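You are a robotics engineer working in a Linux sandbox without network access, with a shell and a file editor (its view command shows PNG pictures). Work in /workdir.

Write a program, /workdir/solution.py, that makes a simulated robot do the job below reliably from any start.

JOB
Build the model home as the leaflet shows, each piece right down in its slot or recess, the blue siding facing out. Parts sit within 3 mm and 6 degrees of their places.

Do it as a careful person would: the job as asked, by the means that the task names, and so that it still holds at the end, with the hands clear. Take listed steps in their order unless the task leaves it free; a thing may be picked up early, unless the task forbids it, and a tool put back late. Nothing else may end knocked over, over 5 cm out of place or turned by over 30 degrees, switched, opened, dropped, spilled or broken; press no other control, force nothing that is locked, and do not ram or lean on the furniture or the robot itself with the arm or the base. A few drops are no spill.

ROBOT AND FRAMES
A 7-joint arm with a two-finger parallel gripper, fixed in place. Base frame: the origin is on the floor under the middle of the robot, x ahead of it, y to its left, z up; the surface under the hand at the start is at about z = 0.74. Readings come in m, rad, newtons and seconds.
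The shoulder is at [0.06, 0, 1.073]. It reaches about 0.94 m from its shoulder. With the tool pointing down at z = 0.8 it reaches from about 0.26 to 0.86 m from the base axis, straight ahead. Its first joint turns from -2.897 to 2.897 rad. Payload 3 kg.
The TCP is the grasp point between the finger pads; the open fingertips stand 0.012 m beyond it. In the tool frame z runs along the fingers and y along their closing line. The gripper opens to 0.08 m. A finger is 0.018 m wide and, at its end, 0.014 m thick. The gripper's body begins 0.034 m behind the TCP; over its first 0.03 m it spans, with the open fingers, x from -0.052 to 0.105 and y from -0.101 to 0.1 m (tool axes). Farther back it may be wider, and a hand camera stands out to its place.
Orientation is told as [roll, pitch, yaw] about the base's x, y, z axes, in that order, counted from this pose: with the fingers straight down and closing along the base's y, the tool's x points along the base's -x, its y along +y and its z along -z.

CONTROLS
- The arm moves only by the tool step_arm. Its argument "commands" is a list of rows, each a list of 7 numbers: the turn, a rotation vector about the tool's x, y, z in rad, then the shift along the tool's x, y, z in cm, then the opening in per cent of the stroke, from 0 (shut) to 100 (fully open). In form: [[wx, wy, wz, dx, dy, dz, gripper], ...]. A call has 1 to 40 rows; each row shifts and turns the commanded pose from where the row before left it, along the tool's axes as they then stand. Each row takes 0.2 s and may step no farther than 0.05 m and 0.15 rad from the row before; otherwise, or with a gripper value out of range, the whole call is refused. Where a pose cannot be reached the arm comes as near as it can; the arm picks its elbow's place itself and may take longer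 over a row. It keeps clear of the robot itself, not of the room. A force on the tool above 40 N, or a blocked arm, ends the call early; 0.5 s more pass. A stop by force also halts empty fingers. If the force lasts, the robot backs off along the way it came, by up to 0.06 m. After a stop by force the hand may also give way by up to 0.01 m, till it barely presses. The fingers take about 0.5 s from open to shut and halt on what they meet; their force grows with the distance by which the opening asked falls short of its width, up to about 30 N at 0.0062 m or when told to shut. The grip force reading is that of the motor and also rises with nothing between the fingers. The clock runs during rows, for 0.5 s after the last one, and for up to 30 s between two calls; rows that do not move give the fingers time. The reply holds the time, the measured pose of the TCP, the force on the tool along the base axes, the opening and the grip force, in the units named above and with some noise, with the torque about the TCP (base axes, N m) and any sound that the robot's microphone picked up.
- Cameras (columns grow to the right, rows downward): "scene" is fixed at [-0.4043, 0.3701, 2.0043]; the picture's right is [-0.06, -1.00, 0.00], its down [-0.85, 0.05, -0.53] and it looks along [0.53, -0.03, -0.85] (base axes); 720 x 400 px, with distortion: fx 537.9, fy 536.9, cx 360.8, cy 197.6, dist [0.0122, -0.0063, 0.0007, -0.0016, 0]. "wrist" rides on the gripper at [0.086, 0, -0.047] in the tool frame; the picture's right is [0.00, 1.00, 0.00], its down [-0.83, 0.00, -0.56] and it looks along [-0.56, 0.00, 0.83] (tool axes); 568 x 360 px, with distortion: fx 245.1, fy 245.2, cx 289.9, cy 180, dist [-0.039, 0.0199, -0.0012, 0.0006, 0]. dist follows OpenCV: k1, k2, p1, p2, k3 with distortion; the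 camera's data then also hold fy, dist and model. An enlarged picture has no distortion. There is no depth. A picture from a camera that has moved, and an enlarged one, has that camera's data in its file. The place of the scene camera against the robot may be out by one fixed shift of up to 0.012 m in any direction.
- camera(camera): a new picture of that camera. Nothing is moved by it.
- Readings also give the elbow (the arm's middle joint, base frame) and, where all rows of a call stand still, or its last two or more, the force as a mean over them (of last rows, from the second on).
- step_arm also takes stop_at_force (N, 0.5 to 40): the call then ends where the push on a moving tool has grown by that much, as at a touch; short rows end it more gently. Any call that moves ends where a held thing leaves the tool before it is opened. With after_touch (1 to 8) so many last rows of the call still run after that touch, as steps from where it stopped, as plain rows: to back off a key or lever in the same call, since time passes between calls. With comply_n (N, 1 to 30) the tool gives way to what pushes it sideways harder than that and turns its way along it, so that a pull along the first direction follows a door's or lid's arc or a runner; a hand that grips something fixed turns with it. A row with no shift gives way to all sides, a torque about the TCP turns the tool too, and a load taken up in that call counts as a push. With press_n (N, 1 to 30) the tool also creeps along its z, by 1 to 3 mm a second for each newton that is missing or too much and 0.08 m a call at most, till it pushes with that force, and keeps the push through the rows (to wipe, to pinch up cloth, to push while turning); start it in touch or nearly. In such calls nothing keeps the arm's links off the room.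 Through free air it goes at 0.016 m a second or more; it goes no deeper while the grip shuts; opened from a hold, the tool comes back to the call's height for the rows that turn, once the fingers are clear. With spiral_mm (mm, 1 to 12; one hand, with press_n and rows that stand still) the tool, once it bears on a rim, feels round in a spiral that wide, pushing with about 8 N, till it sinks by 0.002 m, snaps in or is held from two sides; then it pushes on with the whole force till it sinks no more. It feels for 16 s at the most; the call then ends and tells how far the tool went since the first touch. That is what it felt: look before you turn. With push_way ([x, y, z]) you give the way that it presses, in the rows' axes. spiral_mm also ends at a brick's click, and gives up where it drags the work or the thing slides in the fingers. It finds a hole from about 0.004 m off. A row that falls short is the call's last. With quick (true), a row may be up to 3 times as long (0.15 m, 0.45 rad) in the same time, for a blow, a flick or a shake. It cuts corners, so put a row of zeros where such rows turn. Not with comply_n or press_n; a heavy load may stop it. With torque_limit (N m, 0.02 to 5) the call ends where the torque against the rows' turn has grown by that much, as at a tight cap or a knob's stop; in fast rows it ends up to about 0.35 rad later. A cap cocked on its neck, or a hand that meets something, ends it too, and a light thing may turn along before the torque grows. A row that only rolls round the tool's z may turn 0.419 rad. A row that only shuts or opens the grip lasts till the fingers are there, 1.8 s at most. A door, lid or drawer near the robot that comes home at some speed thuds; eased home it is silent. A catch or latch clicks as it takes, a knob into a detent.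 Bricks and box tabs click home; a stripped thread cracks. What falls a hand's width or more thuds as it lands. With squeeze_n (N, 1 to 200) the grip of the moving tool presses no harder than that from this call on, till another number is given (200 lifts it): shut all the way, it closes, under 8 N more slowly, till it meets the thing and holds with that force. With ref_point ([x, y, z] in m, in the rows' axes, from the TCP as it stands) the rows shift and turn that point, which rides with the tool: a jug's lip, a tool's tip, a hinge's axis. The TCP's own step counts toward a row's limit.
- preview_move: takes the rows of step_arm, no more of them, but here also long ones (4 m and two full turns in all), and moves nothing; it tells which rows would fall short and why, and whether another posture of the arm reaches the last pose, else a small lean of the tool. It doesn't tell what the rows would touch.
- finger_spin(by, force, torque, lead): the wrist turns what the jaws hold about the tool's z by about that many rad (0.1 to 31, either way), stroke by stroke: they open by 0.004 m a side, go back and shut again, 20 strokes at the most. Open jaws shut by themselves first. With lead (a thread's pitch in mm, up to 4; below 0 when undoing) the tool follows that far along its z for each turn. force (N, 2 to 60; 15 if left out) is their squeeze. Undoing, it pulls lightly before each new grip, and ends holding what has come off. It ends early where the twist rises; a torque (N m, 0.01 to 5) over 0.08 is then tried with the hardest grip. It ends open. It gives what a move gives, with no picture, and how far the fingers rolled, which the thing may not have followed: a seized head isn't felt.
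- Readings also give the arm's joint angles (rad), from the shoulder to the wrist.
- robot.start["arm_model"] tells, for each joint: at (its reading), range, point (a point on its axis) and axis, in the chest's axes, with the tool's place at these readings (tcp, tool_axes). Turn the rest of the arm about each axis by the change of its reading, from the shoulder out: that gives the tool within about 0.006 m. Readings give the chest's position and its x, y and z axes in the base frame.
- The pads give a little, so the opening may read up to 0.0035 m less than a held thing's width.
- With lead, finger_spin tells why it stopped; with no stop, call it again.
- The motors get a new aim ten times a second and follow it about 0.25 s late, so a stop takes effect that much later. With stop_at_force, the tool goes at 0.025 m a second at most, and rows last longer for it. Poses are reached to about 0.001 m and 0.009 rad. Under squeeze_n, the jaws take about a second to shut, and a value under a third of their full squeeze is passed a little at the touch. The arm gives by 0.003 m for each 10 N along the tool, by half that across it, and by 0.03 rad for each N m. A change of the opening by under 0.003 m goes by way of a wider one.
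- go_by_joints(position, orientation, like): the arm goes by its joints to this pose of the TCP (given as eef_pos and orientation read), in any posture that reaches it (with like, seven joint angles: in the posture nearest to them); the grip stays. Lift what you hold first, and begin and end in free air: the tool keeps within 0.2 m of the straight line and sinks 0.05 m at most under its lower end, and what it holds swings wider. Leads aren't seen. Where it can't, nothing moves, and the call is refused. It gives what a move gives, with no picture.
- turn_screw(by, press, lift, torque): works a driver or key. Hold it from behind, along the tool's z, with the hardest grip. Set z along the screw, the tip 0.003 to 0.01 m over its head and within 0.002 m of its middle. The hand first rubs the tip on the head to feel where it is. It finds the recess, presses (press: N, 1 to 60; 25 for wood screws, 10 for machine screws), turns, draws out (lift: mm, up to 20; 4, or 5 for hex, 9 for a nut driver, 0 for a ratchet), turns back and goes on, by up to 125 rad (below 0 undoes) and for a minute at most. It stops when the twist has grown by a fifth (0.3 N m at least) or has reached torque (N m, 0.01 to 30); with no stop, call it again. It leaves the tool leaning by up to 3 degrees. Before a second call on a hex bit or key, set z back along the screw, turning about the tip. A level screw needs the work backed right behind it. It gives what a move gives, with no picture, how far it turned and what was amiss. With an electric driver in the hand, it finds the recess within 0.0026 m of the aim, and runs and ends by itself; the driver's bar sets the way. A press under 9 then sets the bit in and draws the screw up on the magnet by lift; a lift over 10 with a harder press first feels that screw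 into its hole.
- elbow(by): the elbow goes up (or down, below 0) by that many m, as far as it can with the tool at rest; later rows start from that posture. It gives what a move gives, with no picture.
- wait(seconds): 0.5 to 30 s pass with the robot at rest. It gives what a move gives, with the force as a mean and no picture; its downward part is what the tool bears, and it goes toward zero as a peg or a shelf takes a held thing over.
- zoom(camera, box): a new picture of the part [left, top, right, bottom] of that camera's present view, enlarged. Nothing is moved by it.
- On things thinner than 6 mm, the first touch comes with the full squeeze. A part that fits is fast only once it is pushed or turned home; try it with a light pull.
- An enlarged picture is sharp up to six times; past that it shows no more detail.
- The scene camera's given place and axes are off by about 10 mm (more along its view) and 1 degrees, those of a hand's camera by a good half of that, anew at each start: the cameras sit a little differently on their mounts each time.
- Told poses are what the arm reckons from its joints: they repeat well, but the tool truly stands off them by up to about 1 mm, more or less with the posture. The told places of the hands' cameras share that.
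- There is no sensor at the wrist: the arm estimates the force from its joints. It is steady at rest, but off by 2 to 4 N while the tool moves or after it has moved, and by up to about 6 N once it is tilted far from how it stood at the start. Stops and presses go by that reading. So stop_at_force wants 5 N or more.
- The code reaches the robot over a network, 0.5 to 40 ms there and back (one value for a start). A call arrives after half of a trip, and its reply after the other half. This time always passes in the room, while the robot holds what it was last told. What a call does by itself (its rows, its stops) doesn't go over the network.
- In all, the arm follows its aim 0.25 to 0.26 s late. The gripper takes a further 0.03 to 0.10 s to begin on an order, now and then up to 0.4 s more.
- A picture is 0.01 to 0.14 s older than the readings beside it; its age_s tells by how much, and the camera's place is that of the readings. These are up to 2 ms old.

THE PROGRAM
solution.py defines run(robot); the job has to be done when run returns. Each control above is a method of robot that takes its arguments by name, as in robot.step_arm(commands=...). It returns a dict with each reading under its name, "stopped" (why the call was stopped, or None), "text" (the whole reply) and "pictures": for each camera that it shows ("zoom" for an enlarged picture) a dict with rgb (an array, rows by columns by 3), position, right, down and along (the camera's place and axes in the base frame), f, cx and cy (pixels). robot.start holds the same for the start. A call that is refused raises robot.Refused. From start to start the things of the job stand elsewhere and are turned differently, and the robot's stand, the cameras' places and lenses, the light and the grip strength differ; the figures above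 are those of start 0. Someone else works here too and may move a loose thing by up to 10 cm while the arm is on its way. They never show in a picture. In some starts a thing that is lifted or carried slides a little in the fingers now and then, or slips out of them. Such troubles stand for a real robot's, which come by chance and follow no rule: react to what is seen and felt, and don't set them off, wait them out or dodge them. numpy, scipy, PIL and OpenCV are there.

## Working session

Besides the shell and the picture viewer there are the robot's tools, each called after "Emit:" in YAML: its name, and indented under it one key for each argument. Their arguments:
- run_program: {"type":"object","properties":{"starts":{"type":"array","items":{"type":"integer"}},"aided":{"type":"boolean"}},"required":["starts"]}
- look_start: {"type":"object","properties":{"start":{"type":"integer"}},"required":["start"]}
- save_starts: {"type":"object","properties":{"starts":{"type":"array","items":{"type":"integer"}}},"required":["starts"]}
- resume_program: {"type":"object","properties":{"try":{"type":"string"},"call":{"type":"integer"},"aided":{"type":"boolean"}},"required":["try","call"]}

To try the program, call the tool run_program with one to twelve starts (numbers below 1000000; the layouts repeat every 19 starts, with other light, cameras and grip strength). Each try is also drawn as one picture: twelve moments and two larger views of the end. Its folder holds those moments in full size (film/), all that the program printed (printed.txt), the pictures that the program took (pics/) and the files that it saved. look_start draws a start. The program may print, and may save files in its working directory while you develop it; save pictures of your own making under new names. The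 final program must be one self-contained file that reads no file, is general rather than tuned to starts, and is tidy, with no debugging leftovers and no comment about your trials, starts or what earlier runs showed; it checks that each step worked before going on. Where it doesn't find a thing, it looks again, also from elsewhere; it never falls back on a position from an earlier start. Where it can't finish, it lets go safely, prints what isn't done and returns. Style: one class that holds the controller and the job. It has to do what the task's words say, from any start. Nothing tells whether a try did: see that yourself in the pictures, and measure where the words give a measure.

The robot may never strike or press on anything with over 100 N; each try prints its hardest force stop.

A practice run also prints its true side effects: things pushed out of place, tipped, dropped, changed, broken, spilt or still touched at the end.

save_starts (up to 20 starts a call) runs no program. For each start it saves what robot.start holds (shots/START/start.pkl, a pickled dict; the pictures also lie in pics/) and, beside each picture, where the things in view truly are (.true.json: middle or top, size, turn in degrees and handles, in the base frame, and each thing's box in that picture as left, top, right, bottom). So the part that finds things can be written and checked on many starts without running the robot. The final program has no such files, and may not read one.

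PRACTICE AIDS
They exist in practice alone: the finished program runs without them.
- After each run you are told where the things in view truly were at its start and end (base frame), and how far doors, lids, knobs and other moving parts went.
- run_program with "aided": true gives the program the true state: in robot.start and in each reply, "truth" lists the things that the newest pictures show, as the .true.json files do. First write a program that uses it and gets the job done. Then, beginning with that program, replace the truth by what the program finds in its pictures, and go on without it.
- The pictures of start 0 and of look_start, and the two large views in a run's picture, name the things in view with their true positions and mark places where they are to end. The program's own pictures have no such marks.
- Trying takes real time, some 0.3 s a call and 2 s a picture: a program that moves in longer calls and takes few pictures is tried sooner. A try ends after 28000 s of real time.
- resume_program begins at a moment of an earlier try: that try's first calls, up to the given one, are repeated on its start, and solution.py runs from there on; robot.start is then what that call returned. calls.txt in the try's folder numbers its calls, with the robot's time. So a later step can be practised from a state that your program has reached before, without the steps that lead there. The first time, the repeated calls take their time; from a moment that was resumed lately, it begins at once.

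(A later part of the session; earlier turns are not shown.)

```bash
cd /workdir; cat dev/src/30_vision.py dev/src/40_arm.py
```

```text
# ---------------------------------------------------------------- matching shapes to pictures

BINS = 8


def log_colours(rgb):
    """Log red / green, log blue / green and log brightness of each pixel."""
    r, g, b = np.moveaxis(np.log(np.float32(rgb) + 10), -1, 0)
    return np.stack([r - g, b - g, (r + g + b) / 3], -1)


def table_tones(views):
    """The log colours of the pale, nearly grey pixels, which are mostly table."""
    tones = np.concatenate([log_colours(view.rgb[::6, ::6]).reshape(-1, 3) for view in views])
    return tones[(tones[:, 2] > 4.7) & (abs(tones[:, 0] + 0.08) < 0.17) & (abs(tones[:, 1] - 0.06) < 0.14)]


def exposure(view):
    """The table's log colour in this view; its brightness is held below where white burns out."""
    tones = table_tones([view])
    brightness = np.median(tones[:, 2]) if len(tones) > 1000 else view.white[2]
    return np.float32([*view.white[:2], min(brightness, 5.36)])


def project(view, points):
    local = apply(inverse(view.camera), points)
    return view.centre + view.focal * local[..., :2] / np.maximum(local[..., 2:], 1)


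def in_frame(view, pixels, margin=4):
    return ((pixels > margin) & (pixels < np.array(view.rgb.shape[1::-1]) - 1 - margin)).all(-1)


def scale(view, point):
    """Pixels to the mm at a point."""
    return view.focal / max(apply(inverse(view.camera), point)[2], 20)


def evidence(view, level):
    """Maps of edges in each direction and of each colour, halved in size with each level."""
    if level not in view.maps:
        if level:
            finer = evidence(view, level - 1)
            maps = [cv2.pyrDown(cv2.dilate(m, np.ones((3, 3))) if i < BINS else m) for i, m in enumerate(finer)]
        else:
            smooth = cv2.GaussianBlur(view.image, (0, 0), 1.0)
            dx, dy = (cv2.Sobel(smooth, cv2.CV_32F, *order, scale=1 / 8) for order in ((1, 0), (0, 1)))
            across = [np.linalg.norm(dx * float(np.cos(a)) + dy * float(np.sin(a)), axis=2)
                      for a in np.arange(BINS) * np.pi / BINS]
            edges = [np.maximum(across[i] - across[i - BINS // 2] - 0.008, 0) for i in range(BINS)]
            tone = log_colours(cv2.GaussianBlur(view.rgb, (0, 0), 0.8)) - exposure(view)
            colours = [1 / (1 + (((tone - np.float32(c[:3])) / np.float32(c[3:])) ** 2).sum(2) / 4) ** 2
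                       for c in COLOURS.values()]
            maps = [255 * m for m in [e / (e + 0.03) for e in edges] + colours]
        view.maps[level] = np.array(maps).astype(np.uint8)
    return view.maps[level]


def in_sight(view, points, screens):
    seen = in_frame(view, project(view, points))
    for body, pose in view.screens + screens:
        seen[seen] = ~hidden(body, pose, view.camera[:3, 3], points[seen])
    return seen


def visible_edges(body, pose, view, screens):
    """The edge points that the view shows, with their pixels, outward normals and weights."""
    facing = np.einsum('nsk,nk->ns', body.sides, apply(inverse(pose), view.camera[:3, 3]) - body.edge) > 0
    outline = (facing.sum(1) == 1) & ~body.joint & ~body.border
    sharp = (body.sides[:, 0] * body.sides[:, 1]).sum(1) < 0.8
    index = np.flatnonzero(facing.any(1) & (outline | body.border | (sharp & (body.edge_colour >= 0))))
    index = index[in_sight(view, apply(pose, body.edge[index]), [(body, pose)] + screens)]
    points = apply(pose, body.edge[index])
    pixels = project(view, points)
    tangent = unit(project(view, points + 0.1 * body.way[index] @ pose[:3, :3].T) - pixels)
    normals = tangent[:, ::-1] * (-1, 1)
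    outward = project(view, points + 0.1 * body.sides[index].sum(1) @ pose[:3, :3].T) - pixels
    normals *= np.where((normals * outward).sum(1) < 0, -1, 1)[:, None]
    return Record(points=points, pixels=pixels, normals=normals, outline=outline[index], colour=body.edge_colour[index],
                  weights=np.where(outline[index] | body.border[index], 1.0, 0.4))


def probes(body, pose, view, screens, margin):
    """Where the view should show what: rows of a point, a map of evidence and a weight."""
    eye = view.camera[:3, 3]
    edges = visible_edges(body, pose, view, screens)
    bins = np.round(np.arctan2(edges.normals[:, 1], edges.normals[:, 0]) * BINS / np.pi) % BINS
    skin, normals = apply(pose, body.skin), body.normal @ pose[:3, :3].T
    weights = (unit(eye - skin) * normals).sum(1) * (0.6 + 0.4 * normals[:, 2])
    shown = (weights > 0.05) & (body.skin_colour >= 0)
    shown[shown] = in_sight(view, skin[shown], [(body, pose)] + screens)
    rim = edges.outline & (edges.colour >= 0)
    around = edges.points[rim] + margin * edges.normals[rim] @ view.camera[:3, :2].T
    free = ~hidden(body, pose, eye, eye + 2 * (around - eye))
    return [np.c_[edges.points, bins, edges.weights],
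            np.c_[skin[shown], BINS + body.skin_colour[shown], weights[shown]],
            np.c_[around[free], BINS + edges.colour[rim][free], np.ones(free.sum())]]


def rate(body, pose, views, screens, shifts, blur):
    """How well the body matches the views at each shift of the pose, about 0 to 1.

    Edges and colours should be where the body has them, and its colours should end at its outline.
    """
    sums, weights = np.zeros((3, len(shifts))), np.zeros(3)
    for view in views:
        level = int(np.clip(np.round(np.log2(blur * scale(view, apply(pose, body.middle)))), 0, 4))
        maps = evidence(view, level)
        back = inverse(view.camera)
        offsets = np.float32(shifts @ back[:3, :3].T)[:, None]
        for kind, rows in enumerate(probes(body, pose, view, screens, 1.5 + blur)):
            x, y, z = (np.float32(apply(back, rows[:, :3]))[:, k] + offsets[..., k] for k in range(3))
            zoom = float(view.focal / 2 ** level) / z
            u, v = (np.clip(c * zoom + float(mid / 2 ** level + 0.5), 0, size - 1).astype(np.int32)
                    for c, mid, size in zip((x, y), view.centre, maps.shape[:0:-1]))
            found = maps.ravel()[(rows[:, 3].astype(np.int32) * maps.shape[1] + v) * maps.shape[2] + u]
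            sums[kind] += found @ np.float32(rows[:, 4] / 255)
            weights[kind] += rows[:, 4].sum()
    enough = 0.12 * np.array([len(body.edge), 0.5 * len(body.skin), 0.4 * len(body.edge)])
    return np.array([0.8, 0.4, -0.3]) @ (sums / np.maximum(weights, enough)[:, None])


def climb(body, pose, views, screens, blur, finest, frame=None, axes=2):
    """Improves a pose by ever finer shifts along a frame's first few axes and turns about its z."""
    body = thinned(body, 600)
    while True:
        middle = at(*apply(pose, body.middle))
        if frame is not None:
            middle[:3, :3] = frame[:3, :3]
        shifts = lattice(2 * blur, blur / 1.5, axes) @ middle[:3, :3].T
        trials = [nudged(pose, middle, (0, 0, 0, 0, 0, k * blur / body.radius)) for k in (0, -1, 1, -2, 2)]
        scores = np.array([rate(body, trial, views, screens, shifts, blur) for trial in trials])
        best, shift = np.unravel_index(scores.argmax(), scores.shape)
        pose = at(*shifts[shift]) @ trials[best]
        if blur <= finest:
            return scores.max(), pose
        blur = max(blur / 2, finest)


def clearest(body, pose, views, count):
    """The few views that show the body nearest to their middle; those that show it whole if there are any."""
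    middle, corners = apply(pose, body.middle), apply(pose, body.corners)
    seeing = [view for view in views if in_sight(view, middle[None], [])[0]]
    whole = [view for view in seeing if in_frame(view, project(view, corners), 0).all()]
    return sorted(whole or seeing, key=lambda view: abs(project(view, middle) / view.rgb.shape[1::-1] - 0.5).max())[:count]


def promise(body, spots, views):
    """For each spot, how much the edges and colours around it suggest the body, however it is turned."""
    colours, counts = np.unique(body.skin_colour[(body.normal[:, 2] > 0.5) & (body.skin_colour >= 0)], return_counts=True)
    result = np.zeros(len(spots))
    for view in views:
        pixels = project(view, spots + body.middle[2] * UP)
        seen = in_frame(view, pixels)
        if seen.any():
            maps = np.float32(evidence(view, 2)) / 255
            blur = 0.1 * body.radius * scale(view, spots[seen].mean(0))
            u, v = (pixels[seen] / 4).astype(int).T
            edges, *tints = (cv2.GaussianBlur(m, (0, 0), blur)[v, u] for m in [maps[:BINS].mean(0), *maps[BINS + colours]])
            tint = np.exp(np.average(np.log(np.array(tints) + 0.1), axis=0, weights=np.sqrt(counts)))
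            pale = np.uint8(log_colours(view.rgb[::4, ::4])[..., 2] > view.white[2] - 0.6)
            table = cv2.morphologyEx(pale, cv2.MORPH_CLOSE, np.ones((int(7 * blur) | 1,) * 2))[v, u]
            result[seen] = np.maximum(result[seen], np.minimum(edges, 0.45) * tint * (0.2 + table))
    return result


def search(body, poses, views, screens, spots):
    """Tries the poses (given about the origin) at the most promising spots; the best matches first."""
    blur = grain(body)
    spots = spots[np.argsort(-promise(body, spots, views))[:int(50000 / blur ** 2)]]
    blocks = np.round(spots / 100) @ (1, 1000, 0)
    sketch, hits = thinned(body, 250), []
    for block in np.unique(blocks):
        group = spots[blocks == block]
        centre = group.mean(0)
        near = clearest(body, at(*centre), views, 2 if body.radius > 120 else 1)
        for pose in poses if near else ():
            scores = rate(sketch, at(*centre) @ pose, near, screens, group - centre, blur)
            hits.append((scores.max(), at(*group[scores.argmax()]) @ pose))
    found = []
    for _, pose in sorted(hits, key=lambda hit: -hit[0]):
        corners = apply(pose, body.corners)
        if len(found) < 16 and all(abs(corners - apply(other, body.corners)).max() > 5 * blur for other in found):
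            found.append(pose)
    matches = []
    for pose in found:
        near = clearest(body, pose, views, 2)
        tries = [climb(body, pose, [view], screens, blur, 1.0) for view in near]
        if tries:
            shown = max(in_frame(view, project(view, apply(pose, body.corners)), 0).mean() for view in near)
            score, pose = max(tries, key=lambda match: match[0])
            matches.append((score * (0.7 + 0.3 * shown), pose))
    return sorted(matches, key=lambda match: -match[0])


def grain(body):
    """The coarsest detail at which the body can still be told."""
    return float(np.clip(body.radius / 10, 2.5, 9))


def turns(body, span=2 * np.pi):
    """Turns about the vertical, closely enough spaced for a search."""
    count = max(1, round(span * max(3.5, body.radius / 15)))
    return [at(yaw=span * k / count) for k in range(count)]


def edge_offsets(view, pixels, normals, reach):
    """The way along each normal to the likeliest edge in the picture, and that edge's strength."""
    ticks = np.arange(-reach - 3, reach + 3.01, 0.5)
    profile = 0
    for side in (-2, -1, 0, 1, 2):
        spots = np.float32((pixels + side * normals[:, ::-1] * (1, -1))[:, None] + ticks[:, None] * normals[:, None])
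        profile += cv2.remap(view.image, spots[..., 0], spots[..., 1], cv2.INTER_LINEAR,
                             borderMode=cv2.BORDER_REPLICATE) / 5
    slope = 2 * np.linalg.norm(gaussian_filter1d(profile, 1.6, axis=1, order=1), axis=2)
    peaks = (slope >= np.roll(slope, 1, 1)) & (slope > np.roll(slope, -1, 1)) & (abs(ticks) <= reach)
    merit = peaks * np.sqrt(slope) * np.exp(-0.5 * (ticks / (0.6 * reach)) ** 2)
    best, rows = np.clip(merit.argmax(1), 1, len(ticks) - 2), np.arange(len(slope))
    before, top, after = (slope[rows, best + k] for k in (-1, 0, 1))
    between = np.clip(0.5 * (before - after) / np.minimum(before - 2 * top + after, -1e-9), -1, 1)
    return ticks[best] + 0.5 * between, top * (merit.max(1) > 0)


def edge_terms(body, pose, view, screens, reach):
    """Measures the body's edges: for each, the direction in space that it pins down and its miss in mm."""
    edges = visible_edges(body, pose, view, screens)
    if not len(edges.points):
        return np.zeros((0, 3)), np.zeros((0, 3)), np.zeros(0), np.zeros(0)
    depth = apply(inverse(view.camera), edges.points)[:, 2]
    offsets, strength = edge_offsets(view, edges.pixels, edges.normals, max(2.5, reach * view.focal / np.median(depth)))
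    slant = -((edges.pixels - view.centre) * edges.normals).sum(1) / view.focal
    pins = np.c_[edges.normals, slant] @ view.camera[:3, :3].T
    return edges.points, pins, offsets * depth / view.focal, edges.weights * strength ** 2 / (strength ** 2 + 0.02 ** 2)


def levers(frame, points, pins):
    """How far each edge moves along its pin for a shift and a turn in the frame."""
    return np.c_[pins @ frame[:3, :3], np.cross(points - frame[:3, 3], pins) @ frame[:3, :3]]


def robust_step(slopes, misses, weights, reach, play, done):
    """One least-squares step that discounts stray edges and stays near the starting guess."""
    prior = 1 / np.square(play)
    step = np.zeros(len(play))
    for _ in range(4):
        trust = weights / (1 + ((misses - slopes @ step) / (0.3 * reach)) ** 2) ** 2
        trust *= min(1, 60 / (weights.sum() + 1e-9)) / 0.3 ** 2
        step = np.linalg.solve(slopes.T * trust @ slopes + np.diag(prior), slopes.T * trust @ misses - prior * done)
    return step


def fit(body, pose, views, screens, play, axes=None, reaches=(2.5, 1.8, 1.2, 0.9, 0.9)):
    """Lays the body's edges on those of the pictures; play is the doubt in each shift and turn."""
    frame = at(*apply(pose, body.middle))
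    if axes is not None:
        frame[:3, :3] = axes[:3, :3]
    done = np.zeros(6)
    for reach in reaches:
        now = nudged(pose, frame, done)
        points, pins, misses, weights = map(np.concatenate, zip(*(edge_terms(body, now, v, screens, reach) for v in views)))
        done += robust_step(levers(frame, points, pins), misses, weights, reach, play, done)
    return nudged(pose, frame, done)


def support(body, pose, views, screens, within=0.7):
    """The share of the body's visible edges that the pictures show within so many mm."""
    met = count = 0
    for view in views:
        misses, weights = edge_terms(body, pose, view, screens, 2 * within)[2:]
        met += weights[abs(misses) < within].sum()
        count += visible_edges(body, pose, view, screens).weights.sum()
    return met / max(count, 0.05 * len(body.edge))


def calibrate(views, plot):
    """The wrist camera's offset from its told place, and the plot's pose, that explain all the views."""
    marks = []
    for view in views:
        pose = climb(PLOT, plot, [view], [], 10, 1, axes=3)[1]
        pose = fit(PLOT, pose, [view], [], (5, 5, 5, 0.02, 0.02, 0.02), reaches=(1.8, 1.5, 1.2, 0.9, 0.9))
        if support(PLOT, pose, [view], []) > 0.7:
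            points = visible_edges(PLOT, pose, view, []).points[::8]
            marks.append((view, apply(inverse(pose), points), project(view, points)))
    play = np.array([10, 10, 20, 0.015, 0.015, 0.015, 30, 30, 1, 0.002, 0.002, 0.1])

    def unpack(x):
        step = x * play
        return twist(step[:3], step[3:6]), nudged(plot, at(*plot[:3, 3]), step[6:])

    def misses(x):
        mount, pose = unpack(x)
        result = [x]
        for view, points, pixels in marks:
            view.camera = view.told @ mount
            result.append((project(view, apply(pose, points)) - pixels).ravel() * 8 / np.sqrt(len(points)))
        return np.concatenate(result)

    return (*unpack(least_squares(misses, np.zeros(12), loss='soft_l1').x), len(marks))


def triangulate(first, second):
    """Points in space for the features that two views share."""
    sift = cv2.SIFT_create(contrastThreshold=0.02)
    rays, marks = [], []
    for view in (first, second):
        keys, descriptors = sift.detectAndCompute(cv2.cvtColor(view.rgb, cv2.COLOR_RGB2GRAY), None)
        if len(keys) < 10:
            return np.zeros((0, 3))
        pixels = (np.array([key.pt for key in keys]) - view.centre) / view.focal
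        rays.append(unit(np.c_[pixels, np.ones(len(keys))] @ view.camera[:3, :3].T))
        marks.append(descriptors)
    pairs = np.array([(best.queryIdx, best.trainIdx) for best, other in cv2.BFMatcher().knnMatch(*marks, k=2)
                      if best.distance < 0.8 * other.distance], int).reshape(-1, 2)
    a, b = rays[0][pairs[:, 0]], rays[1][pairs[:, 1]]
    base, across = second.camera[:3, 3] - first.camera[:3, 3], np.cross(a, b)
    distance = (np.cross(base, b) * across).sum(1) / ((across ** 2).sum(1) + 1e-12)
    meet = (abs(unit(across) @ base) < 3) & (distance > 150)
    return first.camera[:3, 3] + a[meet] * distance[meet, None]


def leaning_board(points, facing):
    """The leaflet's stand as an obstacle, from points on its sheet; None if there are too few."""
    points = points[(points[:, 2] > TABLE + 20) & (points[:, 2] < TABLE + LEAFLET_HEIGHT)]
    best = None
    for yaw in facing - QUARTER + np.arange(-0.9, 0.9, 0.01):
        x, y, z = apply(inverse(at(z=TABLE, yaw=yaw)), points).T
        foot = y - LEAFLET_LEAN * z
        near = abs(foot[:, None] - foot) < 4
        if len(near) and (best is None or near.sum(1).max() > len(best[1])):
            on_sheet = near[near.sum(1).argmax()]
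            best = yaw, x[on_sheet], foot[on_sheet].mean()
    if best is None or len(best[1]) < 25:
        return None
    yaw, across, foot = best
    left, right = np.percentile(across, (2, 98))
    spare = max(LEAFLET_WIDTH - (right - left), 15)
    back = LEAFLET_LEAN * LEAFLET_HEIGHT
    outline = ((0, 0), (back, LEAFLET_HEIGHT), (back + 30, LEAFLET_HEIGHT), (back + 60, 0))
    ends = [[(x, y, z) for y, z in outline] for x in (left - spare, right + spare)]
    return shape([loft(*ends, None)], 100), at(z=TABLE, yaw=yaw) @ at(0, foot)


# ---------------------------------------------------------------- the arm's kinematics

def arm_from(start):
    """The arm as its joints' axes, points and ranges at one set of readings."""
    model = start['arm_model']
    chest = twist(1000 * np.array(start['chest position']))
    tool = twist(1000 * np.array(model['tcp']))
    tool[:3, :3] = Rotation.from_matrix(np.array(model['tool_axes']).T).as_matrix()
    return Record(at=np.array(model['at']), range=np.array(model['range']), axes=unit(np.array(model['axis'])),
                  points=apply(chest, 1000 * np.array(model['point'])), tool=chest @ tool)


def forward(arm, joints):
    """The tool's pose, and a point on each joint's axis with that axis."""
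    pose, points, axes = np.eye(4), [], []
    for point, axis, angle in zip(arm.points, arm.axes, joints - arm.at):
        points.append(apply(pose, point))
        axes.append(pose[:3, :3] @ axis)
        turn = twist(turn=axis * angle)
        turn[:3, 3] = point - turn[:3, :3] @ point
        pose = pose @ turn
    return pose @ arm.tool, np.array(points), np.array(axes)


def settle(arm, tool, joints):
    """Joint angles for a tool pose, found from given ones with the third joint kept; None if there are none."""
    joints = np.array(joints, float)
    for _ in range(20):
        pose, points, axes = forward(arm, joints)
        miss = np.r_[(tool - pose)[:3, 3] / 400, turn_of(tool @ inverse(pose))]
        if abs(miss).max() < 2e-4:
            low = arm.range[6].mean() - np.pi
            joints[6] = (joints[6] - low) % (2 * np.pi) + low
            margin = np.minimum(joints - arm.range[:, 0], arm.range[:, 1] - joints)
            return joints if margin.min() > 0.08 and joints[3] > 0.62 and abs(joints[4]) < 2 else None
        slopes = np.c_[np.cross(axes, pose[:3, 3] - points) / 400, axes]
        slopes[2] = 0
        step = slopes @ np.linalg.solve(slopes.T @ slopes + 1e-4 * np.eye(6), miss)
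        joints += step / max(1, 2 * abs(step).max())
    return None


def posture(arm, tool):
    """A posture for a tool pose with the elbow up, or swung aside as little as will do; None if there is none."""
    if np.linalg.norm(apply(tool, (0, 0, -207)) - SHOULDER) > 810:
        return None
    angle = heading(tool[:3, 3])
    roll = angle - np.arctan2(-tool[0, 1], tool[1, 1])
    for swing in (0, 0.4, -0.4, 0.8, -0.8):
        joints = settle(arm, tool, [angle - 0.7 * swing, 0.3, swing, 1.9, 0, 1.0, roll])
        if joints is not None:
            return joints
    return None


def link_points(arm, joints):
    """Points along the middle of the forearm and wrist."""
    tool, points, _ = forward(arm, joints)
    ends = [points[3], points[4], apply(tool, (0, 0, -210)), apply(tool, (0, 0, -170))]
    return np.concatenate([a + (b - a) * np.linspace(0, 1, 6)[:, None] for a, b in zip(ends, ends[1:])])
```

```bash
cd /workdir; cat dev/src/50_builder.py
```

```text
# ---------------------------------------------------------------- the controller and the job

LINK_RADIUS = 62.0
ON_TABLE = (4, 4, 0.6, 0.004, 0.004, 0.1)


class Setback(Exception):
    """A step did not work out; the piece has to be found and tried anew."""


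class Builder:
    """Moves the arm, keeps track of where everything is and builds the home."""

    def __init__(self, robot):
        self.robot = robot
        self.arm = arm_from(robot.start)
        self.read(robot.start)
        self.aim, self.opening = self.tool, 80.0
        self.wrist = robot.start['pictures']['wrist']
        self.told_mount = inverse(self.tool) @ self.told_pose(self.wrist)
        self.mount, self.bias = np.eye(4), np.zeros(3)
        self.white = np.float32([-0.06, 0.06, 5.28])
        self.plot = self.rack = self.leaflet = None
        self.held = self.grip = None
        self.pieces = [Record(name=name, body=SHAPES[name], home=home, aside=np.array([*aside, 0.0]),
                              pose=None, guesses=[], placed=False) for name, home, aside in BUILD]

    # ------------------------------------------------------------ moving

    def read(self, reply):
        self.tool = twist(1000 * np.array(reply['eef_pos']))
        self.tool[:3, :3] = Rotation.from_euler('xyz', reply['orientation']).as_matrix() * (-1, 1, -1)
        self.joints = np.array(reply['joint angles'])
        self.width = 1000 * reply['width']
        self.force = np.array(reply['force'])
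        self.stopped = reply['stopped']

    def rows(self, commands, **options):
        """Runs rows of a turn and a shift in mm, with the present opening."""
        commands = [[*map(float, row[:3]), *(float(mm) / 10 for mm in row[3:]), self.opening / 0.8] for row in commands]
        self.read(self.robot.step_arm(commands=commands, **options))

    def glide(self, goal, pace=25.0, **options):
        """Moves the tool straight to a pose, so many mm a row. True if nothing stopped it."""
        way, turn = (goal - self.aim)[:3, 3], turn_of(inverse(self.aim) @ goal)
        count = int(np.clip(np.ceil(max(np.linalg.norm(way) / pace, np.linalg.norm(turn) / 0.1)), 1, 39))
        commands = [[*turn / count, *way / count @ (self.aim @ twist(turn=turn * k / count))[:3, :3]] for k in range(count)]
        self.rows(commands + [[0] * 6], **options)
        self.aim = self.tool if self.stopped else goal
        return not self.stopped

    def reach(self, goal, pace=25.0, **options):
        """Glides through free air and takes out any miss."""
        for _ in range(3):
            if not self.glide(goal, pace, **options):
                return False
            if np.linalg.norm((goal - self.tool)[:3, 3]) < 1.0 and np.linalg.norm(turn_of(inverse(goal) @ self.tool)) < 0.012:
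                return True
            self.aim = self.tool
        return np.linalg.norm((goal - self.tool)[:3, 3]) < 3.0

    def set_fingers(self, opening):
        self.opening = float(np.clip(opening, 0, 80))
        self.rows([[0] * 6] * 2)

    def hop(self, joints):
        """Goes to a posture by the joints, or else straight to its tool pose."""
        goal = forward(self.arm, joints)[0]
        angles = Rotation.from_matrix(goal[:3, :3] * (-1, 1, -1)).as_euler('xyz')
        try:
            self.read(self.robot.go_by_joints(position=(goal[:3, 3] / 1000).tolist(), orientation=angles.tolist(),
                                              like=joints.tolist()))
            self.aim = self.tool if self.stopped else goal
            return not self.stopped
        except self.robot.Refused:
            return self.reach(goal)

    def obstacles(self, without=None):
        """Everything known to stand on the table, as (shape, pose) pairs."""
        things = [(PLOT, self.plot), (RACK, self.rack), self.leaflet or (None, None)]
        things += [(piece.body, self.plot @ piece.home if piece.placed else piece.pose)
                   for piece in self.pieces if piece is not without and piece is not self.held]
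        return [thing for thing in things if thing[1] is not None]

    def room(self, joints, obstacles):
        """How much room the hand, what it holds and the forearm have in a posture."""
        tool = forward(self.arm, joints)[0]
        points = [PALM.hull[::3], fingers(round(max(self.opening, self.width))).hull[::6]]
        if self.held:
            points.append(apply(self.grip, self.held.body.hull[::2]))
        return min(clearance(apply(tool, np.concatenate(points)), obstacles),
                   clearance(link_points(self.arm, joints), obstacles, 60 + LINK_RADIUS) - LINK_RADIUS)

    def travel(self, goal):
        """Brings the tool to a pose: up as far as need be, across by the joints, and down."""
        obstacles = self.obstacles() + [TABLE_TOP]
        final = posture(self.arm, goal)
        if final is None:
            raise Setback('a pose is out of reach')
        lowest, routes = min(self.aim[2, 3], goal[2, 3]), []
        for level in lowest + np.array([0, 15, 30, 50, 70, 95, 120, 150, 190, 240, 300, 380]):
            start, end = (at(z=max(level - pose[2, 3], 0)) @ pose for pose in (self.aim, goal))
            first, last = settle(self.arm, start, self.joints), settle(self.arm, end, final)
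            if last is not None:
                first = self.joints if first is None else first
                count = int(abs(last - first).max() / 0.05) + 2
                room = min(self.room(joints, obstacles) for joints in np.linspace(first, last, count))
                routes.append((room, start, first, last))
                if room > 22:
                    break
        room, start, first, last = max(routes, key=lambda route: route[0])
        if room < 6:
            raise Setback('there is no free way for the arm')
        hops = int(np.ceil((abs(last - first) / (0.6, 0.5, 1, 0.7, 1, 1, 2.2)).max() + 1e-6))
        arrived = start[2, 3] - self.aim[2, 3] < 1 or self.glide(start)
        for joints in np.linspace(first, last, hops + 1)[1:]:
            arrived = arrived and self.hop(joints)
        if not (arrived and (np.allclose(self.aim[:3, 3], goal[:3, 3], atol=0.5) or self.reach(goal))):
            raise Setback(f'the arm was stopped on its way ({self.stopped})')

    # ------------------------------------------------------------ looking

    @staticmethod
    def told_pose(picture):
        pose = twist(1000 * np.array(picture['position']))
        pose[:3, :3] = Rotation.from_matrix(np.array([picture[k] for k in ('right', 'down', 'along')]).T).as_matrix()
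        return pose

    def place_camera(self, view):
        """Gives a view its camera's and tool's pose as they are best known."""
        view.told = at(*-self.bias) @ view.reported
        view.camera, view.tool = view.told @ self.mount, view.told @ inverse(self.told_mount)
        view.screens = [(fingers(round(view.width), 3), view.tool), (PALM_ALONE, view.tool)]
        view.white = self.white
        return view

    def photograph(self, box):
        picture = self.robot.zoom(camera='wrist', box=[float(side) for side in box])['pictures']['zoom']
        rgb = np.ascontiguousarray(picture['rgb'][..., :3])
        return self.place_camera(Record(
            rgb=rgb, image=np.log(np.float32(rgb) + 25), focal=picture['f'], maps={}, width=self.width,
            centre=np.array([picture['cx'], picture['cy']]), reported=self.told_pose(picture), reading=self.tool))

    def look(self, points, margin=10.0):
        """A picture enlarged on some points, with so many mm around them."""
        lens = Record(camera=self.tool @ self.told_mount @ self.mount, focal=self.wrist['f'],
                      centre=np.array([self.wrist['cx'], self.wrist['cy']]))
        size = np.array(self.wrist['rgb'].shape[1::-1], float)
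        pixels, spare = project(lens, points), margin * scale(lens, points.mean(0))
        low, high = np.clip(pixels.min(0) - spare, 0, size), np.clip(pixels.max(0) + spare, 0, size)
        half = size / 2 * np.clip(((high - low) / size).max(), 0.2, 1)
        middle = np.clip((low + high) / 2, half, size - half)
        return self.photograph([*(middle - half), *(middle + half)])

    def vantage(self, point, distance, yaw, tilt=0.0, slant=0.42):
        """The tool pose that puts the camera so far from a point, which it sees this far off the fingers' line."""
        pose = hand_pose((0, 0, 0), yaw, tilt)
        eye = (self.told_mount @ self.mount)[:3, 3]
        return at(*(point - apply(pose, eye + distance * np.array([-np.sin(slant), 0, np.cos(slant)])))) @ pose

    def go_and_face(self, point, distance, yaws, tilts=(0.0, 0.2, -0.2, 0.4, 0.6), slant=0.42):
        """Goes to the first free vantage on a point among some yaws; returns that yaw, or None."""
        obstacles = self.obstacles() + [TABLE_TOP]
        for farther, yaw, tilt in itertools.product((0, 70, 150), yaws, tilts):
            goal = self.vantage(point, distance + farther, yaw, tilt, slant)
            joints = posture(self.arm, goal)
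            if joints is not None and self.room(joints, obstacles) > 30:
                self.travel(goal)
                return yaw
        return None

    def survey(self, offset=0.0):
        """Pictures of all the table within reach, from high up."""
        self.set_fingers(80)
        angles = np.radians([-40, -10, 20, 50, 80]) + offset
        if heading(self.tool[:3, 3]) > angles.mean():
            angles = angles[::-1]
        views = []
        self.reach(at(z=max(0, TABLE + 400 - self.aim[2, 3])) @ self.aim)
        for angle in angles:
            self.travel(hand_pose(polar(430, angle, TABLE + 460), angle, 0.2))
            views += [self.photograph((142, top, 426, top + 180)) for top in (0, 140)]
        return views

    def free_spots(self, body, middle, reach, obstacles):
        """Spots on the table around a point, within the arm's sight and beside the obstacles."""
        spots = np.array([*middle[:2], TABLE]) + lattice(reach, 1.5 * grain(body))
        radius = np.linalg.norm((spots - SHOULDER)[:, :2], axis=1)
        spots = spots[(radius > 200) & (radius < 980)]
        for other, pose in obstacles:
            local = apply(inverse(pose), spots)[:, :2]
            spots = spots[~((local > other.low[:2] - 5) & (local < other.high[:2] + 5)).all(1)]
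        return spots

    def search_table(self, body, views, like_turns=1, without=None):
        spots = self.free_spots(body, polar(350, 0.3, TABLE), 900, self.obstacles(without))
        return search(body, turns(body, 2 * np.pi / like_turns), views, [], spots)

    def find_plot(self, views):
        """Finds the plot, and on it learns how the camera really sits on the hand."""
        for _, guess in self.search_table(PLOT, views)[:2]:
            middle, close = apply(guess, (0, 0, FLOOR)), []
            angle = heading(middle)
            for turn, tilt, slant, aside in ((-1.5, 0, 0.45, 0), (0, -0.15, 0.7, -70), (0, 0.5, 0.4, 0),
                                             (0, -0.15, 0.7, 70), (1.5, 0, 0.45, 0)):
                point = middle + aside * np.array([-np.sin(angle), np.cos(angle), 0])
                if self.go_and_face(point, 290, [angle + turn, angle + 0.7 * turn], [tilt], slant) is not None:
                    close.append(self.look(middle + lattice(110, 110), 0))
            self.learn_told_mount(views + close)
            mount, plot, used = calibrate([self.place_camera(v) for v in close + clearest(PLOT, guess, views, 2)], guess)
            if used >= 4:
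                self.mount, self.plot = mount, plot
                return
        raise Setback('the plot was not found')

    def learn_told_mount(self, views):
        """Relates the camera's told poses, which are the finer ones, to the tool's readings."""
        slopes = np.concatenate([np.c_[view.reading[:3, :3], np.eye(3)] for view in views])
        offsets = np.concatenate([(view.reported - view.reading)[:3, 3] for view in views])
        shift, self.bias = np.linalg.lstsq(slopes, offsets, rcond=None)[0].reshape(2, 3)
        turn = Rotation.from_matrix([(inverse(view.reading) @ view.reported)[:3, :3] for view in views]).mean()
        self.told_mount = twist(shift, turn.as_rotvec())

    def find_leaflet(self):
        """Measures the leaflet's stand, the one tall thing near the plot, from pairs of pictures."""
        angle = heading(self.plot[:3, 3])
        for tilt, radius in ((0.45, 480), (0.3, 580)):
            pair = []
            for side in (-45, 45):
                self.travel(hand_pose(polar(radius, angle + side / radius, TABLE + 430), angle, tilt))
                pair.append(self.photograph((85, 20, 483, 272)))
            self.leaflet = leaning_board(triangulate(*pair), angle)
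            if self.leaflet:
                return

    def find_pieces(self, views):
        """Gives the rack and every piece its likeliest places in the survey."""
        self.rack = self.search_table(FULL_RACK, views)[0][1]
        waiting = list(self.pieces)
        for name, pose in IN_RACK:
            piece = next(piece for piece in waiting if piece.name == name)
            piece.pose = self.rack @ pose
            waiting = [other for other in waiting if other is not piece]
        for name in ('roof', 'bed', 'tree', 'porch', 'sofa', 'steps', 'bathtub', 'kitchen counter'):
            for piece in (piece for piece in waiting if piece.name == name):
                self.guess(piece, views)

    def guess(self, piece, views):
        matches = self.search_table(piece.body, views, LIKE_TURNS.get(piece.name, 1), piece)
        piece.guesses = []
        for _, pose in matches:
            if all(np.linalg.norm((pose - other)[:3, 3]) > 25 for other in piece.guesses):
                piece.guesses.append(pose)
        piece.pose = piece.guesses.pop(0) if piece.guesses else None

    def examine(self, piece):
        """Looks at a piece from two sides and corrects its pose. False if it isn't there."""
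        body, views = piece.body, []
        middle = apply(piece.pose, body.middle)
        yaws = np.arctan2(piece.pose[1, 0], piece.pose[0, 0]) + QUARTER * np.arange(4)
        yaws = sorted(yaws, key=lambda yaw: abs(wrap(yaw - heading(middle))))
        for _ in range(2):
            yaw = self.go_and_face(middle, 190 + 0.6 * body.radius, yaws)
            if yaw is not None:
                views.append(self.look(apply(piece.pose, body.corners), 16))
                yaws = [other for other in yaws if abs(np.sin(other - yaw)) > 0.5] + [yaw + 0.5, yaw - 0.5]
        screens, matches = self.obstacles(piece), []
        for flip in (0, np.pi) if piece.name not in LIKE_TURNS else (0,):
            pose = climb(body, piece.pose @ at(yaw=flip), views, screens, 3, 0.7)[1]
            pose = fit(body, pose, views, screens, ON_TABLE, reaches=(1.5, 1.2, 0.9, 0.9))
            score = rate(body, pose, views, screens, np.zeros((1, 3)), 0.7)[0]
            matches.append((score, min(support(body, pose, [view], screens, 0.9) for view in views), pose))
        score, share, pose = max(matches, key=lambda match: match[0] + match[1])
        self.note('examine', piece, pose, views, [(round(m[0], 2), round(m[1], 2)) for m in matches])
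        if score < 0.45 or share < 0.6:
            return False
        piece.pose = pose
        return True

    def note(self, *what):
        pass

    def locate(self, piece):
        """Makes sure of where a piece is: at its place, near it, at its other likely places, or anywhere."""
        body = piece.body
        if piece.pose is not None:
            if self.examine(piece):
                return
            middle = apply(piece.pose, body.middle)
            if self.go_and_face(middle, 380, [heading(middle)]) is not None:
                view = self.look(middle + lattice(110 + body.radius, 110 + body.radius), 0)
                spots = self.free_spots(body, middle, 130, self.obstacles(piece))
                matches = search(body, turns(body, 2 * np.pi / LIKE_TURNS.get(piece.name, 1)), [view], [], spots)
                piece.guesses = [pose for score, pose in matches[:1] if score > 0.55] + piece.guesses
        for offset in (None, 0.26):
            if offset:
                self.guess(piece, self.survey(offset))
                piece.guesses.insert(0, piece.pose)
            for piece.pose in piece.guesses[:4]:
                if piece.pose is not None and self.examine(piece):
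                    return
        piece.pose, piece.guesses = None, []
        raise Setback('it was not found')

    def sight_plot(self, view):
        """Corrects the plot's pose from a view of it."""
        screens = self.obstacles()[1:] + ([(self.held.body, view.tool @ self.grip)] if self.held else [])
        pose = climb(PLOT, self.plot, [view], screens, 1.5, 0.75)[1]
        pose = fit(PLOT, pose, [view], screens, (3, 3, 1, 0.002, 0.002, 0.01), reaches=(1.5, 1.2, 0.9, 0.9))
        share = support(PLOT, pose, [view], screens)
        self.note('plot', None, pose, [view], round(share, 2))
        if share > 0.55:
            self.plot = pose
        return share > 0.55

    def sight_held(self):
        """Corrects how the held piece sits between the fingers."""
        body = self.held.body
        corners = apply(self.grip, body.hull)
        view = self.look(apply(self.tool, corners[corners[:, 0] < 85]), 6)
        screens = self.obstacles()
        pose = fit(body, view.tool @ self.grip, [view], screens, (1.5, 0.7, 1.5, 0.006, 0.03, 0.008), view.tool,
                   reaches=(1.5, 1.2, 0.9, 0.7, 0.7))
        share = support(body, pose, [view], screens)
        self.note('held', self.held, pose, [view], round(share, 2))
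        self.grip = inverse(view.tool) @ pose

    # ------------------------------------------------------------ picking and placing

    def shaft(self, tool):
        """Postures at a tool pose and well above it; none if the arm can't move between the two."""
        high = posture(self.arm, at(z=70) @ tool)
        low = None if high is None else settle(self.arm, at(z=-4) @ tool, high)
        return [] if low is None or abs(low - high).max() > 1 else [low, high]

    def plan_hold(self, piece):
        """The best way to hold a piece so that the hand is free and within reach both here and at its place."""
        obstacles, home = self.obstacles(piece), self.plot @ piece.home
        count, plans = LIKE_TURNS.get(piece.name, 1), []

        def ease(tool, opening):
            palm = apply(tool, PALM.hull)
            around = min(clearance(palm, obstacles, 20), (palm[:, 2].min() - TABLE) / 1.5)
            tips = clearance(apply(tool, fingers(round(opening)).hull[::2]), [o for o in obstacles if o[0] is not PLOT], 6)
            return min(around, 3 * tips, 18)

        for (yaw, width, tip, shifts), side, tilt in itertools.product(
                HOLDS[piece.name], (0, np.pi), (0, 0.17, -0.17, 0.35, -0.35, 0.5, -0.5, 0.65, -0.65, 0.78, -0.78)):
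            for shift in shifts:
                height = tip + 5 * np.cos(tilt) + 9 * abs(np.sin(tilt))
                hold = at(yaw=yaw) @ hand_pose((shift, 0, height), side, tilt) @ at(z=-7)
                if clearance(apply(hold, PALM.hull), [(piece.body, np.eye(4))], 4) < 4:
                    continue
                there = ease(home @ hold, width + 7)
                for turn in range(count) if there > 3 else ():
                    like = at(yaw=2 * np.pi * turn / count)
                    here = ease(piece.pose @ like @ hold, min(width + 12, 80))
                    if here > 3:
                        merit = min(here, there) + 0.2 * (here + there) - 9 * abs(tilt) - 0.08 * abs(shift) - 0.03 * width
                        plans.append(Record(merit=merit, hold=hold, like=like, width=width))
        best = None
        for plan in sorted(plans, key=lambda plan: -plan.merit):
            if best and plan.merit < best.merit:
                break
            ends = self.shaft(piece.pose @ plan.like @ plan.hold) + self.shaft(home @ plan.hold)
            if len(ends) == 4:
                plan.merit -= 0.5 * abs(ends[0][6] - ends[2][6]) + 10 * max(0, 0.9 - min(joints[3] for joints in ends))
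                free = min(clearance(link_points(self.arm, joints), obstacles, 80) for joints in ends) > LINK_RADIUS + 5
                if free and (best is None or plan.merit > best.merit):
                    best = plan
        if best is None:
            raise Setback('there is no way to take hold of it')
        return best

    def pick(self, piece):
        """Takes a piece up, and checks that it is between the fingers."""
        body, plan = piece.body, self.plan_hold(piece)
        piece.pose = piece.pose @ plan.like
        rise = apply(piece.pose, body.corners)[:, 2].max() - apply(piece.pose @ plan.hold, fingers(0).corners)[:, 2].min()
        self.travel(at(z=rise + 25) @ piece.pose @ plan.hold)
        self.set_fingers(plan.width + 12)
        view, screens = self.look(apply(piece.pose, body.corners)), self.obstacles(piece)
        pose = fit(body, piece.pose, [view], screens, (1, 1, 0.6, 0.003, 0.003, 0.02), reaches=(1.8, 1.5, 1.2, 0.9, 0.9))
        share = support(body, pose, [view], screens, 0.9)
        self.note('pick', piece, pose, [view], (round(share, 2), round(plan.merit, 1)))
        if share < 0.5:
            raise Setback('it has moved')
        piece.pose = pose
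        grasp = pose @ plan.hold
        if not (self.reach(at(z=rise + 8) @ grasp) and self.glide(grasp, 4, stop_at_force=8)):
            self.glide(at(z=rise + 25) @ self.aim)
            raise Setback('the fingers met something')
        self.set_fingers(0)
        self.note('grasp', piece, pose, [], round(self.width, 1))
        if not -3.5 < self.width - plan.width < 1.5:
            self.set_fingers(plan.width + 12)
            self.glide(at(z=rise + 25) @ self.aim)
            raise Setback('the fingers missed it')
        self.held, self.grip, self.held_width = piece, inverse(self.tool) @ pose, self.width
        self.grip[1, 3] = inverse(plan.hold)[1, 3]
        self.glide(at(z=18) @ self.aim, 4)
        self.check_grip()

    def check_grip(self):
        if self.width < self.held_width - 2.5:
            raise Setback('it slipped out of the fingers')

    def over_home(self, rise, aside=0.0):
        """The tool pose that has the held piece so high above its place."""
        piece = self.held
        return self.plot @ at(*(rise * UP + aside * piece.aside)) @ piece.home @ inverse(self.grip)

    def take_aim(self):
        """Looks at the held piece and at the plot below it."""
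        self.check_grip()
        self.sight_held()
        if not self.sight_plot(self.look(apply(self.plot, PLOT.corners[:16]), 0)):
            raise Setback('the plot is not where it was')

    def place(self):
        """Sets the held piece right down in its place and lets go."""
        piece = self.held
        depth = DEPTHS[piece.name]
        beside = [apply(other.home, other.body.corners) for other in self.pieces if other.placed]
        top = max([FLOOR] + [corners[:, 2].max() for corners in beside])
        self.travel(self.over_home(max(top - piece.home[2, 3], depth) + 24, 1))
        self.take_aim()
        self.reach(self.over_home(self.aim[2, 3] - self.over_home(0)[2, 3], 1))
        if not self.glide(self.over_home(depth + 9, 1), 5, stop_at_force=8):
            raise Setback('it met something above its place')
        self.take_aim()
        self.reach(self.over_home(depth + 3), 3)
        self.note('entry', piece, self.tool @ self.grip, [], '')
        self.glide(self.over_home(-4), 1.5, stop_at_force=12)
        self.note('down', piece, self.tool @ self.grip, [], (self.force, self.stopped))
        if self.tool[2, 3] - self.over_home(0)[2, 3] > 2:
            self.rows([[0] * 6] * 3, press_n=12, spiral_mm=4, push_way=(-UP @ self.tool[:3, :3]).tolist())
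            self.aim = self.tool
            self.note('spiral', piece, self.tool @ self.grip, [], (self.force, self.stopped))
        self.take_aim()
        self.note('seat', piece, self.tool @ self.grip, [], '')
        self.aim = self.aim if self.stopped else self.over_home(-4)
        self.glide(self.tool)
        piece.placed = True
        self.let_go()

    def let_go(self):
        piece, self.held = self.held, None
        piece.pose = self.tool @ self.grip
        rise = apply(piece.pose, piece.body.corners)[:, 2].max() - apply(self.tool, fingers(0).corners)[:, 2].min()
        self.set_fingers(self.held_width + 8)
        self.glide(at(z=rise + 25) @ self.aim, 8)

    # ------------------------------------------------------------ the job

    def build(self):
        views = self.survey()
        self.white = np.float32(np.median(table_tones(views), 0))
        self.find_plot([self.place_camera(view) for view in views])
        self.find_leaflet()
        self.find_pieces([self.place_camera(view) for view in views])
        for piece in self.pieces:
            for _ in range(3):
                try:
                    self.locate(piece)
                    self.pick(piece)
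                    self.place()
                    break
                except Setback as setback:
                    print(f'{piece.name}: {setback}')
                    if self.held:
                        return
            else:
                return


def run(robot):
    Builder(robot).build()
```

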